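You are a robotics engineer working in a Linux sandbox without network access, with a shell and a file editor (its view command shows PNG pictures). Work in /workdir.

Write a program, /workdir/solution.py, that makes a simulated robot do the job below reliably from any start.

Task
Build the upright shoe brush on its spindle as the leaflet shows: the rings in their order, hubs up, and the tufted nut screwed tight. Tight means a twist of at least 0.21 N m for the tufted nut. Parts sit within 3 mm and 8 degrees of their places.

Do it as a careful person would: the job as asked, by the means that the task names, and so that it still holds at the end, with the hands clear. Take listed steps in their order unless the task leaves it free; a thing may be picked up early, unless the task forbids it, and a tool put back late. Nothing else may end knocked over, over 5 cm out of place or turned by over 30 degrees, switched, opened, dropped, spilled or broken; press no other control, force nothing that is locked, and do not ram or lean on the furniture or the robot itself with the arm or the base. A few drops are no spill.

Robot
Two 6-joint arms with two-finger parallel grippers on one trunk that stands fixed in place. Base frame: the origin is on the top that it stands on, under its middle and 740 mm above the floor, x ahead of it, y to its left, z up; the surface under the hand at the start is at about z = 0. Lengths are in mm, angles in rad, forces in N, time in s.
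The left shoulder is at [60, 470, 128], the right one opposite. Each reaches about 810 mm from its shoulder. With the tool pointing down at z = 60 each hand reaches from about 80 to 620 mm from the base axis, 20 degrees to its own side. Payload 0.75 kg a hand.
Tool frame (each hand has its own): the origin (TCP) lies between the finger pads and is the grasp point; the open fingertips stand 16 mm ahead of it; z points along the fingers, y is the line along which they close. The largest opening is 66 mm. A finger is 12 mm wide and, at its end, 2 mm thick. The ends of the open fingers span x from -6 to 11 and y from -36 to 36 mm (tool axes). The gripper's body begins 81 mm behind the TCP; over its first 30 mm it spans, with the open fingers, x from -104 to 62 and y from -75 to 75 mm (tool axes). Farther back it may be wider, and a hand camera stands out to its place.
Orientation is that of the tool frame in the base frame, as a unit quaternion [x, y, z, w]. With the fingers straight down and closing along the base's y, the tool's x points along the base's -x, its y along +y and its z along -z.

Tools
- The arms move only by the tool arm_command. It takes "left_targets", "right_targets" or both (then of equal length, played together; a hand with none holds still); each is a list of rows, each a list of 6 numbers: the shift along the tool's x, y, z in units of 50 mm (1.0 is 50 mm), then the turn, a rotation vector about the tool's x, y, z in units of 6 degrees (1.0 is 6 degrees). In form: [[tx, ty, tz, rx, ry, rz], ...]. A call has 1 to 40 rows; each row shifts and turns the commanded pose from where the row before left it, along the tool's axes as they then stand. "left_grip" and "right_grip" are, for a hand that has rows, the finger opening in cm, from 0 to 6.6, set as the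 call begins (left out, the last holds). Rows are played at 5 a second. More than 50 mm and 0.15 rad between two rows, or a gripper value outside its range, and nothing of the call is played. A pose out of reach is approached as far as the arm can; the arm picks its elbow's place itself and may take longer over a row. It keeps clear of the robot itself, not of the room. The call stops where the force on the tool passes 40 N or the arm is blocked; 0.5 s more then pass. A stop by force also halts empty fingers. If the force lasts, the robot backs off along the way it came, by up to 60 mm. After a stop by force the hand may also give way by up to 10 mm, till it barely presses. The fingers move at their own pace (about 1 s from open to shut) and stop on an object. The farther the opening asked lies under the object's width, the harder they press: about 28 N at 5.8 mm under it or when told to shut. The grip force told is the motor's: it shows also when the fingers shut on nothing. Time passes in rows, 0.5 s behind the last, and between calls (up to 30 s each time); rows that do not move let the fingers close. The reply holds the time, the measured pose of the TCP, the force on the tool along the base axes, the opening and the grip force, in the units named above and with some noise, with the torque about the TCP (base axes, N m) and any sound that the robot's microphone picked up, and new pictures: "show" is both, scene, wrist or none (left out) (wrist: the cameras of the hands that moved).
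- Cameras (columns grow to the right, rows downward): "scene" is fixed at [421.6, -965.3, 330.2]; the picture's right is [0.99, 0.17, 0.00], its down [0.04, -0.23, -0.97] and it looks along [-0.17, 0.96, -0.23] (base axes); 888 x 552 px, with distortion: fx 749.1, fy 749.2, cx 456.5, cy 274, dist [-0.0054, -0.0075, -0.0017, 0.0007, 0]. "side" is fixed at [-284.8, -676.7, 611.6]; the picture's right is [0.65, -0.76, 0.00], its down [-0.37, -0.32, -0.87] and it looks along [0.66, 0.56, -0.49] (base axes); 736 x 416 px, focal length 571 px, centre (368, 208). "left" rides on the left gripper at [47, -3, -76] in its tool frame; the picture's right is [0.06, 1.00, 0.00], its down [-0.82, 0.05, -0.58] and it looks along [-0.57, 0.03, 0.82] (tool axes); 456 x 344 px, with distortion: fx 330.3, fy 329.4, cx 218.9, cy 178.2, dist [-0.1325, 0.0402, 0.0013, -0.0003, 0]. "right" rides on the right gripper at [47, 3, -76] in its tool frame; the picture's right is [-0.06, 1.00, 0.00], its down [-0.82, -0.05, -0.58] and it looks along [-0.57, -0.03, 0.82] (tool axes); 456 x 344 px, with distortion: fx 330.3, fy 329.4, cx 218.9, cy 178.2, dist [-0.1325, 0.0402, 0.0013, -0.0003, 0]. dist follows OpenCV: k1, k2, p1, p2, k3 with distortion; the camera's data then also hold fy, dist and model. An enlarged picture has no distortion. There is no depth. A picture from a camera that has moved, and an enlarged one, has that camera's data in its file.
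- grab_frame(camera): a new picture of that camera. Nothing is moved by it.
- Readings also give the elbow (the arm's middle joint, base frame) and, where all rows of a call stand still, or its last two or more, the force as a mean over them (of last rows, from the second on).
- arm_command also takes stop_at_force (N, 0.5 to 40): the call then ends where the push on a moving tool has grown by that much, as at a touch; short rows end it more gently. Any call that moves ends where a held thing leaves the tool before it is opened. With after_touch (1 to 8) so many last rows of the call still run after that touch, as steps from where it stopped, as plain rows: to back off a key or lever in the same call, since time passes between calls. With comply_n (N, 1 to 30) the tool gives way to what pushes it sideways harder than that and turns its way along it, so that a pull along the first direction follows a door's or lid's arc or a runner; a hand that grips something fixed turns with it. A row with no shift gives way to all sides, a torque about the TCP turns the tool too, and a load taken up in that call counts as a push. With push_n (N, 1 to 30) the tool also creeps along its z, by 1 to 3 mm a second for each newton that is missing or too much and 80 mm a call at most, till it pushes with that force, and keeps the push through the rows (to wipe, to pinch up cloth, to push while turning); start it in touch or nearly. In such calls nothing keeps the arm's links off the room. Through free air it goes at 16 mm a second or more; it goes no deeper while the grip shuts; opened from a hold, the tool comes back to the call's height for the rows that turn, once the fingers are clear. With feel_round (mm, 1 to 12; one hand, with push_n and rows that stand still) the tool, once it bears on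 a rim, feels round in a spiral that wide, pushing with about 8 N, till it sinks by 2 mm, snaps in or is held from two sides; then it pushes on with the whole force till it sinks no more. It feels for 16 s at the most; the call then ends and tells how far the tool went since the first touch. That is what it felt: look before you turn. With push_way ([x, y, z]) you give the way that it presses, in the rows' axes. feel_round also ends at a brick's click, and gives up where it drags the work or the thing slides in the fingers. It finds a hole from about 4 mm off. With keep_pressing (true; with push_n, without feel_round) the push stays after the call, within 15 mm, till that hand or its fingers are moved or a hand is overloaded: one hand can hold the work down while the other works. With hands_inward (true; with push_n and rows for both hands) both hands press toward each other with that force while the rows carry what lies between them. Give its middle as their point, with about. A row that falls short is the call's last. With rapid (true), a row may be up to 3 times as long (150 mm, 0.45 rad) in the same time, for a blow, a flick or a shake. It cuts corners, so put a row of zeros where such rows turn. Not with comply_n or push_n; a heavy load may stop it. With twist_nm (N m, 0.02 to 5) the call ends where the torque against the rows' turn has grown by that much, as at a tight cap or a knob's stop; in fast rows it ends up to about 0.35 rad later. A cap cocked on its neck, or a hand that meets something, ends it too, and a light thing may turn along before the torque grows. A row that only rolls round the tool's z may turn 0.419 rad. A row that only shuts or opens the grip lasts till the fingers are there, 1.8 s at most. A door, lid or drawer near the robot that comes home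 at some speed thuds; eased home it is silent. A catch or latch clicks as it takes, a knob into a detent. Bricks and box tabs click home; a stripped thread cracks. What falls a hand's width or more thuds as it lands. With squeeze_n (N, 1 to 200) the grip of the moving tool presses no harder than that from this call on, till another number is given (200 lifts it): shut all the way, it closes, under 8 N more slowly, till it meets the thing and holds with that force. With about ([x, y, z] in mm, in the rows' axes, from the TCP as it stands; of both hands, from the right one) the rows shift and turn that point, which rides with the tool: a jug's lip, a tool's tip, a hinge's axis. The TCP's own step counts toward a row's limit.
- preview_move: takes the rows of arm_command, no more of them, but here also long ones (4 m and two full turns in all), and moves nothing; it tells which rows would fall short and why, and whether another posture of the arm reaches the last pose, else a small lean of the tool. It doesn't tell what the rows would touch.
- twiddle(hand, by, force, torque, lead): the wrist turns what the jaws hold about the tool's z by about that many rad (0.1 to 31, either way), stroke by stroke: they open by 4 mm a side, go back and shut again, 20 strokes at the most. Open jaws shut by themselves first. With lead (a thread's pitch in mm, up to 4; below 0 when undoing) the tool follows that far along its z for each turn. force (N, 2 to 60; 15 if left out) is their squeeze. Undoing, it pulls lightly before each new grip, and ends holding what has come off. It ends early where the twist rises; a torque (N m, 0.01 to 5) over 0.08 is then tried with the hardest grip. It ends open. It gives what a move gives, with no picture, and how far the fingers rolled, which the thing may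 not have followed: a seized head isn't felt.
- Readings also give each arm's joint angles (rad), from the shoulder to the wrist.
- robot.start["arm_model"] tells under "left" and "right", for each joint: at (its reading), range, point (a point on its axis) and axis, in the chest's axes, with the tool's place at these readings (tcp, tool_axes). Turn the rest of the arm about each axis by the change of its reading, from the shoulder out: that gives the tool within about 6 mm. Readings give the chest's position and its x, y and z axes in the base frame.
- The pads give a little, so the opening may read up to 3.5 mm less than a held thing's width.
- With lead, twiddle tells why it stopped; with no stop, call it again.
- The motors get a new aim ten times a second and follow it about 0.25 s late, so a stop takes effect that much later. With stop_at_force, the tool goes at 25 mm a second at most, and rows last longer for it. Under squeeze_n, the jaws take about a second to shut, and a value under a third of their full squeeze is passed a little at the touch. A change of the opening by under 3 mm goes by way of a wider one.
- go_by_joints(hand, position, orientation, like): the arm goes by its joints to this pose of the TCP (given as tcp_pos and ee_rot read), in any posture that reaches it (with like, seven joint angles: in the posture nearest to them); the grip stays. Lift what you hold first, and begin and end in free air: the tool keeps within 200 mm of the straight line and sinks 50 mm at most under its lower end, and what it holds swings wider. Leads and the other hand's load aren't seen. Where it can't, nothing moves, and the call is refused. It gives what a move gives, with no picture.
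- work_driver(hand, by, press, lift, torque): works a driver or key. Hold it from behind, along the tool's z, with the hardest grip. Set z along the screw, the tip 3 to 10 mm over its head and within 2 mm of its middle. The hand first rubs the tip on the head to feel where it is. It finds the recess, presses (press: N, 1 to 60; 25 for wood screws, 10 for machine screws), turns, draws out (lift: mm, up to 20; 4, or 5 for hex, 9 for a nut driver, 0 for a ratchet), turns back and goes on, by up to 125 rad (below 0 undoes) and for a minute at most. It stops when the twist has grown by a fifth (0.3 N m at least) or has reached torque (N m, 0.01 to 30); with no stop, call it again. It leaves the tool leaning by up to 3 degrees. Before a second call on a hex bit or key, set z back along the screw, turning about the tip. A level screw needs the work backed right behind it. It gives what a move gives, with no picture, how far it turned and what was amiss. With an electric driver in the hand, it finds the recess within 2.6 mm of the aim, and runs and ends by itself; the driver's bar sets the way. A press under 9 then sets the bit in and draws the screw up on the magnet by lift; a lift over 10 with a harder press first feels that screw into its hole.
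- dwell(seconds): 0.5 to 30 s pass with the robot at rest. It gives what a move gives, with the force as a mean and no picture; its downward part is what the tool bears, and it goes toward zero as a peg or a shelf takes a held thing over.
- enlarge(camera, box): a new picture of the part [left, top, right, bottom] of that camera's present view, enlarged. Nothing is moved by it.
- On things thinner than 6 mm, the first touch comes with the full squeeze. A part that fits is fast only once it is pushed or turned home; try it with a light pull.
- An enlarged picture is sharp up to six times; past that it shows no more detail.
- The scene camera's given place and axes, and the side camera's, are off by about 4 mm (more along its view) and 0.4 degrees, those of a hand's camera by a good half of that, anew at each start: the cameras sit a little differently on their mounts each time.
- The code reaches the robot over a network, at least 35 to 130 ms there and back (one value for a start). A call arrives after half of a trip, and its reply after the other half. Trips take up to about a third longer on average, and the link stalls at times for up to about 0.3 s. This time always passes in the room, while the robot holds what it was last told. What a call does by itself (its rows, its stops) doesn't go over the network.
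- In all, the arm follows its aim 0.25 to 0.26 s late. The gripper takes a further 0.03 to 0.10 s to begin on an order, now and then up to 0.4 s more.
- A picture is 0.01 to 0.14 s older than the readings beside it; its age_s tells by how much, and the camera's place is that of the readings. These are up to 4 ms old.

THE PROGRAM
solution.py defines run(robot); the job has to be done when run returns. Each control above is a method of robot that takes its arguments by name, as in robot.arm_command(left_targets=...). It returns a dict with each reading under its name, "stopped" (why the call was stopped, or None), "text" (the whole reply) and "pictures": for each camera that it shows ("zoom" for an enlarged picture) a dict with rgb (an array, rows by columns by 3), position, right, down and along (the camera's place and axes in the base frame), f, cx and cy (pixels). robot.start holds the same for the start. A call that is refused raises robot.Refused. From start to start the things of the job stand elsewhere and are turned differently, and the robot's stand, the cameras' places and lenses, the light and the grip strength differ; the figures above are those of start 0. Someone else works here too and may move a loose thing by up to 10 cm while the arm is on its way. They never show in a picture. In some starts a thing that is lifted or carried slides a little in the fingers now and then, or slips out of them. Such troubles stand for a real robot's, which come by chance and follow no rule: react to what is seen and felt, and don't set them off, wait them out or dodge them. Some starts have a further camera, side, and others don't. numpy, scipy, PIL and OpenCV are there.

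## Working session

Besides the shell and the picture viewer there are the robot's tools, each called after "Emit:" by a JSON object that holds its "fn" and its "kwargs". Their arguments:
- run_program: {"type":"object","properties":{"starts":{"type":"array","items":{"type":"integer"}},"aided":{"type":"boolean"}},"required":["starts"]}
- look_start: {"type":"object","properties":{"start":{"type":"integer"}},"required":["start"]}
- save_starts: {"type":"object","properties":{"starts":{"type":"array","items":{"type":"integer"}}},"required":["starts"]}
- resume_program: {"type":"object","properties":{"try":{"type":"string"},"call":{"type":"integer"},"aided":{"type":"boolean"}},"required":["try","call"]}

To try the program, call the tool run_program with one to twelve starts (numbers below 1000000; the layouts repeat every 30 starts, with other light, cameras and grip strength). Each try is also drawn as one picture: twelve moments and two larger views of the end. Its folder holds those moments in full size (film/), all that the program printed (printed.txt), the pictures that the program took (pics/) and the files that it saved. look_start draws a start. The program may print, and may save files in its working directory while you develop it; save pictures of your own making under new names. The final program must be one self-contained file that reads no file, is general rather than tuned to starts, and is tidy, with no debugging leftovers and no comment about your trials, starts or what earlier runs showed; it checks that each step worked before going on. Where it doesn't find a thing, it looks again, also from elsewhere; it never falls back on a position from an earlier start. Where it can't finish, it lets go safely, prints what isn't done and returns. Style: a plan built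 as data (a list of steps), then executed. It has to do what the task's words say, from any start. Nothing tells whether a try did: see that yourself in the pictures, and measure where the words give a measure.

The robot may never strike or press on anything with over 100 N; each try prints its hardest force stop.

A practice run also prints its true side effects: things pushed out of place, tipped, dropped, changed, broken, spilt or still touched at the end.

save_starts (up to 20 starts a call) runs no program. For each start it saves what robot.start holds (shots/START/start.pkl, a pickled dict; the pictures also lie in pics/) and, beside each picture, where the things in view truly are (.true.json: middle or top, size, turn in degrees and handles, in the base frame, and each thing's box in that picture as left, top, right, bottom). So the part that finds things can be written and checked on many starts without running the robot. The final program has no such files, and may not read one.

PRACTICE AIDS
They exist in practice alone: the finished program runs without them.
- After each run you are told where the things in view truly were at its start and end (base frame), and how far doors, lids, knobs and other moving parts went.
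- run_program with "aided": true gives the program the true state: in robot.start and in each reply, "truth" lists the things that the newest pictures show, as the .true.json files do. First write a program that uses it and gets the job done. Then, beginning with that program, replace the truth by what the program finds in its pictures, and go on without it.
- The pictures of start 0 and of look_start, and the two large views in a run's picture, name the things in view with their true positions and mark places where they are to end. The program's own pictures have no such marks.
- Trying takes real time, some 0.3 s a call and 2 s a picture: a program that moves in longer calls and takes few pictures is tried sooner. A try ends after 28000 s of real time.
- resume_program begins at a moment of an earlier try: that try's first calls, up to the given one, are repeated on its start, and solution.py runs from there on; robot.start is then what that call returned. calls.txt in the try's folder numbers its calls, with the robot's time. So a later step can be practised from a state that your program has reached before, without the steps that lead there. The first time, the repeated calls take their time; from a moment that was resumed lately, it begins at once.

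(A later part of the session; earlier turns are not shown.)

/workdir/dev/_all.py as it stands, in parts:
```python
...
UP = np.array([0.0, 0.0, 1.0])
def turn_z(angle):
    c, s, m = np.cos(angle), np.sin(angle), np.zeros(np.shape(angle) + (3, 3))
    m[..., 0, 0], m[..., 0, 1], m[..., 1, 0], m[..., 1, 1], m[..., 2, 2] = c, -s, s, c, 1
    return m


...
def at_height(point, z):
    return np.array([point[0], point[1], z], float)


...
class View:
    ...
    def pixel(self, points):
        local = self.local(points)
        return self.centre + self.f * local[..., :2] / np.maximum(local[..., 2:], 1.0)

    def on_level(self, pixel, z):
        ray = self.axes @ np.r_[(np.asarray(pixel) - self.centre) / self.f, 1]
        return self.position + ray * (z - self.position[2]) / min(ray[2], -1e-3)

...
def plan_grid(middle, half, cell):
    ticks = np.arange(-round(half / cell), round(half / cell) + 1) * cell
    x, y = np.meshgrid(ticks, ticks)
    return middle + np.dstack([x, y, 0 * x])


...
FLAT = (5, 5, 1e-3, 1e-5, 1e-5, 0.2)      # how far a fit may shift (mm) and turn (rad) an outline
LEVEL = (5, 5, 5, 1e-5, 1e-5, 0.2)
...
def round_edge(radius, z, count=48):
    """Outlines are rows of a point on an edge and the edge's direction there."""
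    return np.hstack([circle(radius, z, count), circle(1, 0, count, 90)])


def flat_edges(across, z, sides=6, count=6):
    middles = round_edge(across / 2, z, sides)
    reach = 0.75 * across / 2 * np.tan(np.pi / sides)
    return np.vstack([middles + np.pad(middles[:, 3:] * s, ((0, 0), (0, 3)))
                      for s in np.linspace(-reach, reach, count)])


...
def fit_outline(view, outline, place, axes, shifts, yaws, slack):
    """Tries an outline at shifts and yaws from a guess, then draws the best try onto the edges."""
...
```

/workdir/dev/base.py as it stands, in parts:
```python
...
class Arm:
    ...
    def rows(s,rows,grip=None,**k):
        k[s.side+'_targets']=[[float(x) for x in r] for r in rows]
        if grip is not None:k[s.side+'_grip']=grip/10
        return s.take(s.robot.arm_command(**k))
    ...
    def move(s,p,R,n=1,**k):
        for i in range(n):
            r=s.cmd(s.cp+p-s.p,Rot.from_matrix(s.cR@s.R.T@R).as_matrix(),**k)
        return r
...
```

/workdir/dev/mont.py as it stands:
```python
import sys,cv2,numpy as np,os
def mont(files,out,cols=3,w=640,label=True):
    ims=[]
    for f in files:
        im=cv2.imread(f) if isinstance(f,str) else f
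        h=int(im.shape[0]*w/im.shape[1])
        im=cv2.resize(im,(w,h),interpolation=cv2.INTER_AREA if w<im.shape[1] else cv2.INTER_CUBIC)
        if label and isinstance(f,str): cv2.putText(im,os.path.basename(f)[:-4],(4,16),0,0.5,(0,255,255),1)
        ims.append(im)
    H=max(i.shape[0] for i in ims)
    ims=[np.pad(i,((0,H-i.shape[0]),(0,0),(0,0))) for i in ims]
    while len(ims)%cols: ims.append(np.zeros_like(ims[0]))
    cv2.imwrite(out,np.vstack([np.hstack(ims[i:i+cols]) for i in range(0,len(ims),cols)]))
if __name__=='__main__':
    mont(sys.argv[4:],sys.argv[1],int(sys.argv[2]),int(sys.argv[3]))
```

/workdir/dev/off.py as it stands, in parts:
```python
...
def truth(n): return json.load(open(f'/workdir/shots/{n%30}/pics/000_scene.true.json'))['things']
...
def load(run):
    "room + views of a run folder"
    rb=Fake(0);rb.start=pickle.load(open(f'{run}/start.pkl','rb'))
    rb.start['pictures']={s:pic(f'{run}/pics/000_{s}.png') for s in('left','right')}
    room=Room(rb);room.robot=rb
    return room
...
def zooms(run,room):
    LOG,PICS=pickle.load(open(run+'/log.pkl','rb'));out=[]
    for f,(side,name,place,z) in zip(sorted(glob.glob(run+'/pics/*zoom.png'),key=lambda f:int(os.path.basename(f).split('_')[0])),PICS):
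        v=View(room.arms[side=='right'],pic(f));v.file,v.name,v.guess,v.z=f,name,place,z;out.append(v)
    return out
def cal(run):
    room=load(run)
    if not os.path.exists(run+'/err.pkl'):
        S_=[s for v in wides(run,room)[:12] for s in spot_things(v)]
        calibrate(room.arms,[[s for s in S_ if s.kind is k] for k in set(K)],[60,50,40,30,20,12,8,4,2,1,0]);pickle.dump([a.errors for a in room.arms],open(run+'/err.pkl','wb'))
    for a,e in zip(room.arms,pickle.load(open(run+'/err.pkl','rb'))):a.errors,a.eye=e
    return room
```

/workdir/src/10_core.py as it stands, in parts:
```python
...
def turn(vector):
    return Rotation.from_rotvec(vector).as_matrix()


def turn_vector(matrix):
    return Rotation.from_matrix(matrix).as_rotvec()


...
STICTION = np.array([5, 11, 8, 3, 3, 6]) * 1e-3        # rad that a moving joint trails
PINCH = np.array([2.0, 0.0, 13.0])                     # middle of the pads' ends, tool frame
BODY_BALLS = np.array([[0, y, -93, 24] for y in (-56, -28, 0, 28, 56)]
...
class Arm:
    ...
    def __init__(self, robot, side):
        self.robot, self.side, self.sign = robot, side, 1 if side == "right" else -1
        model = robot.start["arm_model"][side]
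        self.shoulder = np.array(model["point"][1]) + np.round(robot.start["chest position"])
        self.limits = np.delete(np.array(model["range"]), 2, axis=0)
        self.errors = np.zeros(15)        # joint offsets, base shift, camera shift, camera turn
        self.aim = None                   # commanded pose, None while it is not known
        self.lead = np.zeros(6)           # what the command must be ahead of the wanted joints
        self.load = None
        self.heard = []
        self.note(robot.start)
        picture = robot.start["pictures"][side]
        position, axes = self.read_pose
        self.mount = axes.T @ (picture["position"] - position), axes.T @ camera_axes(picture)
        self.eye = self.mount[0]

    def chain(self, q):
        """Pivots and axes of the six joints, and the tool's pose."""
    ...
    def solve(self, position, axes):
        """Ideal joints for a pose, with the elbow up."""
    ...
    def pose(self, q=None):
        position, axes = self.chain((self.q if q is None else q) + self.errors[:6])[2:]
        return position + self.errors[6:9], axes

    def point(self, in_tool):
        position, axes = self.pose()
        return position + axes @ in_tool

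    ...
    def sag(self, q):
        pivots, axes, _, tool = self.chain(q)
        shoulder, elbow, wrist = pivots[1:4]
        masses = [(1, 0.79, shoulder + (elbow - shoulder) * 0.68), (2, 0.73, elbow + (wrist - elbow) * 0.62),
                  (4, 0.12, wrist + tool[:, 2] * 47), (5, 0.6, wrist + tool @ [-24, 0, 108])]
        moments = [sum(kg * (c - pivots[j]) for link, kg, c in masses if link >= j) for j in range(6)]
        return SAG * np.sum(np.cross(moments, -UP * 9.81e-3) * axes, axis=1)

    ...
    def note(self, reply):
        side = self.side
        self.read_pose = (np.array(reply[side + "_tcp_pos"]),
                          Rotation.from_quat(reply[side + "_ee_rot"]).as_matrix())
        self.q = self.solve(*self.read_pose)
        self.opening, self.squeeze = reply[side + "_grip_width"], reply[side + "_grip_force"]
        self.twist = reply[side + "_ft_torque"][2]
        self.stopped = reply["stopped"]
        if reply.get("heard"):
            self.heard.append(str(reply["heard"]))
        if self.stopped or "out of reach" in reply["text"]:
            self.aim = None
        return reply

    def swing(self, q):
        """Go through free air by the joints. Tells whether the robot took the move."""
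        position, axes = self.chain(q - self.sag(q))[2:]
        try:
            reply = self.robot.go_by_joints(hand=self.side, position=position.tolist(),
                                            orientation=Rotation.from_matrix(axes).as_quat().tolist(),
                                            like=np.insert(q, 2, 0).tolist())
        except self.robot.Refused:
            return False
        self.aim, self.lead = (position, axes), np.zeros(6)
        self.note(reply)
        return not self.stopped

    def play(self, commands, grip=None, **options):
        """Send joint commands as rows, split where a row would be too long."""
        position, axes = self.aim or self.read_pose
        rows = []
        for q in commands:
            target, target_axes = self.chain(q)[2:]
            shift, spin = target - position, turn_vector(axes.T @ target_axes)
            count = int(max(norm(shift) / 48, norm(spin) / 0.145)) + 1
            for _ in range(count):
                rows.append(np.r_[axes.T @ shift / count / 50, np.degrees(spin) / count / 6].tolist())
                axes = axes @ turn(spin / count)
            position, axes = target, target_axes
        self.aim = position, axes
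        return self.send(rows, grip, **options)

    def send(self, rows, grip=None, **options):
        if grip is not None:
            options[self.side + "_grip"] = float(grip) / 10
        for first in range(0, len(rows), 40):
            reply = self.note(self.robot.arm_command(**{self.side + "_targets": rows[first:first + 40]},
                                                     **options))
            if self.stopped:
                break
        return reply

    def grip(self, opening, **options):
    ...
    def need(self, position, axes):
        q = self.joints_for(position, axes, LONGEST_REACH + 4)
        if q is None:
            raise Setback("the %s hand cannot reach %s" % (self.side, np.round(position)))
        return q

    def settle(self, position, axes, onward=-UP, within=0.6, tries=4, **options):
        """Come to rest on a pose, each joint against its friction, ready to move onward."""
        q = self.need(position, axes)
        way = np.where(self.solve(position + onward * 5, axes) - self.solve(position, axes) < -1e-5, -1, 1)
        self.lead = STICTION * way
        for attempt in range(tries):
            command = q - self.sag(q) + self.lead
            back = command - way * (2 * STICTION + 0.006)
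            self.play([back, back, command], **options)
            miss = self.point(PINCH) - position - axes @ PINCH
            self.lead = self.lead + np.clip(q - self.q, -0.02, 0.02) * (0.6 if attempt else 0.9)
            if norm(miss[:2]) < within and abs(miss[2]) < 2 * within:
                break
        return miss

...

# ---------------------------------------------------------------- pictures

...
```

View /workdir/view/a.png

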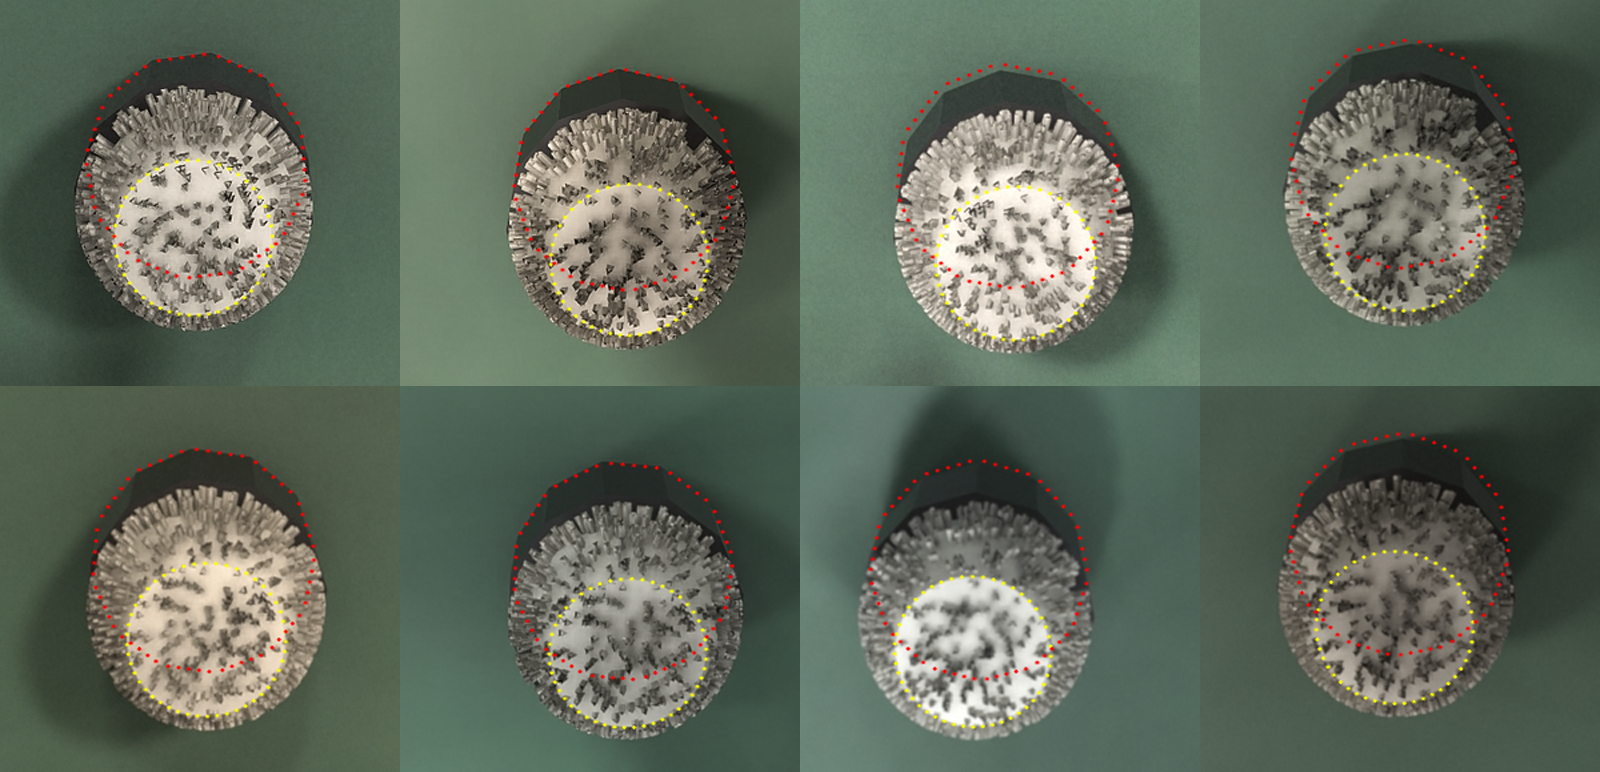

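```bash
cd /workdir/dev && cat > t_nut.py <<'E'
from off import *
for run in sorted(glob.glob('../runs/020_*')):
    n=int(run.split('start')[1]);T=truth(n);room=cal(run)
    for a,e in zip(room.arms,pickle.load(open(run+'/terr.pkl','rb'))):a.errors=e
    for v in zooms(run,room):
        if v.name!='tufted nut':continue
        g=at_height(T[9]['centre'],0);A=turn_z(np.radians(T[9]['yaw']+15));e=(v.position-g)@A
        o=flat_edges(29,0,12,5);o=o[np.sum(np.cross(o[:,3:],UP)*(e-o[:,:3]),axis=1)>3]
        f=fit_outline(v,o,g,A,plan_grid(0,1.5,.2),[0],FLAT)
        d=fit_outline(v,round_edge(9.1,29.2),g,A,plan_grid(0,1.5,.2),[0],LEVEL)
        px=v.pixel(d.place+UP*29.2);zs=np.arange(15,40,.1);z=zs[np.argmin([norm((v.on_level(px,z)-f.place)[:2]) for z in zs])]
        b=fit_outline(v,np.vstack([o,round_edge(9.1,29.2)]),g,A,plan_grid(0,9,.35),[0],LEVEL)
        print(n,round(f.support,2),f.place-g,round(d.support,2),round(d.place[2],1),round(z,1),round(b.support,2),b.place-g)
E
python t_nut.py
```

```text
10 0.94 [ 0.3  -0.24  0.  ] 0.55 -0.9 29.1 0.66 [ 0.23 -0.19 -0.36]
12 0.97 [-0.2  -0.01  0.  ] 0.55 -0.5 29.8 0.61 [-0.34  0.02  0.78]
19 0.98 [0.35 0.49 0.  ] 0.57 -0.3 29.4 0.67 [0.33 0.46 0.21]
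2 0.83 [ 0.31 -0.07  0.  ] 0.63 -1.0 28.9 0.7 [ 0.41 -0.11 -0.62]
27 0.83 [-0.28 -0.31 -0.  ] 0.6 -0.9 29.0 0.67 [-0.27 -0.17 -0.64]
3 0.82 [-0.43 -0.14 -0.  ] 0.66 -1.4 28.6 0.66 [-0.17  0.01 -1.32]
6 0.66 [ 0.08 -0.17  0.  ] 0.72 0.0 29.2 0.69 [ 0.06 -0.17 -0.06]
7 0.8 [ 0.25 -0.39  0.  ] 0.64 0.2 29.7 0.69 [ 0.16 -0.39  0.59]
```

```bash
cd /workdir && python - <<'E'
import re
p='src/10_core.py';s=open(p).read()
s=s.replace("PINCH = np.array([2.0, 0.0, 13.0])  ","PINCH = np.array([3.5, 0.0, 13.0])  ")
s=s.replace("""        self.lead = np.zeros(6)           # what the command must be ahead of the wanted joints
        self.load = None
        self.heard = []
        self.note(robot.start)
""","""        self.way = np.zeros(6)            # for each joint, to which side it last moved
        self.bias = np.zeros(3)           # what the hand has been found to fall short by, here
        self.load = None
        self.note(robot.start)
        self.goal = self.q
""")
s=s.replace("""        if reply.get("heard"):
            self.heard.append(str(reply["heard"]))
""","")
a=s.index("    def swing(self, q):");b=s.index("    def play(self")
s=s[:a]+'''    def command(self, q):
        """The joints to ask for so that the arm, sagging and sticking, comes to rest at q."""
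        self.way, self.goal = np.clip(self.way + (q - self.goal) / 0.003, -1, 1), q
        return q - self.sag(q) + STICTION * self.way

    def swing(self, q):
        """A short move by the joints, which land more exactly than rows do."""
        command = self.command(q)
        position, axes = self.chain(command)[2:]
        try:
            reply = self.robot.go_by_joints(hand=self.side, position=position.tolist(),
                                            orientation=Rotation.from_matrix(axes).as_quat().tolist(),
                                            like=np.insert(q, 2, 0).tolist())
            self.aim = position, axes
            self.note(reply)
        except self.robot.Refused:
            self.play([command])

'''+s[b:]
s=s.replace("""        self.aim = position, axes
        return self.send(rows, grip, **options)
""","""        self.aim = self.aim and (position, axes)
        self.send(rows, grip, **options)
""")
s=s.replace("""            reply = self.note(self.robot.arm_command(**{self.side + "_targets": rows[first:first + 40]},
                                                     **options))
            if self.stopped:
                break
        return reply
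""","""            self.note(self.robot.arm_command(**{self.side + "_targets": rows[first:first + 40]}, **options))
            if self.stopped:
                break
""")
s=s.replace("""        position, axes = self.aim or self.read_pose
        self.aim = position, axes @ turn_z(np.radians(degrees))
""","""        self.aim = self.aim and (self.aim[0], self.aim[1] @ turn_z(np.radians(degrees)))
        self.command(self.goal + np.eye(6)[5] * self.sign * np.radians(degrees))
""")
a=s.index("    def settle(self");b=s.index("# ---------------------------------------------------------------- pictures")
s=s[:a]+'''    def miss(self, position, axes):
        return self.point(PINCH) - position - axes @ PINCH

    def step(self, position, axes):
        """One short, exact move. Tells by how much the fingers miss the pose."""
        self.swing(self.need(position + self.bias, axes))
        return self.miss(position, axes)

    def settle(self, position, axes, within=0.6, tries=4):
        """Come to rest on a pose, each joint against its friction, ready to go down."""
        way = np.where(self.solve(position - UP * 5, axes) - self.solve(position, axes) < -1e-5, -1, 1)
        for attempt in range(tries):
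            self.swing(self.need(position + self.bias, axes) - way * 0.008)
            miss = self.step(position, axes)
            if norm(miss[:2]) < within and abs(miss[2]) < 2 * within:
                break
            self.bias = self.bias - np.clip(miss, -6, 6) * (0.6 if attempt else 0.9)

    def glide(self, position, axes, pace=10.0, **options):
        """Go straight to a pose, so many mm a row. Tells by how much the fingers miss it."""
        start, start_axes = self.pose(self.goal)
        shift, spin = position + self.bias - start, turn_vector(axes @ start_axes.T)
        shares = np.linspace(0, 1, int(max(norm(shift), norm(spin) * 100) / pace) + 2)[1:]
        joints = [self.need(start + shift * share, turn(spin * share) @ start_axes) for share in shares]
        self.play([self.command(q) for q in joints], **options)
        return self.miss(position, axes)


'''+s[b:]
open(p,'w').write(s)
E
grep -n "aim" src/10_core.py src/20_room.py; cat runs/020_start2/calls.txt | head -12 | cut -c1-200
```

```text
src/10_core.py:94:        self.aim = None                   # commanded pose, None while it is not known
src/10_core.py:179:            self.aim = None
src/10_core.py:195:            self.aim = position, axes
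src/10_core.py:202:        position, axes = self.aim or self.read_pose
src/10_core.py:212:        self.aim = self.aim and (position, axes)
src/10_core.py:228:        self.aim = self.aim and (self.aim[0], self.aim[1] @ turn_z(np.radians(degrees)))
src/20_room.py:96:        if arm.aim is None:
1 1.2 s arm_command
2 2.6 s arm_command
3 3.4 s go_by_joints
4 8.4 s arm_command
5 9.2 s go_by_joints
6 14.1 s arm_command
7 15.1 s arm_command
8 15.2 s grab_frame
9 16.6 s arm_command
10 16.7 s grab_frame
11 20.7 s arm_command
12 20.7 s grab_frame
```

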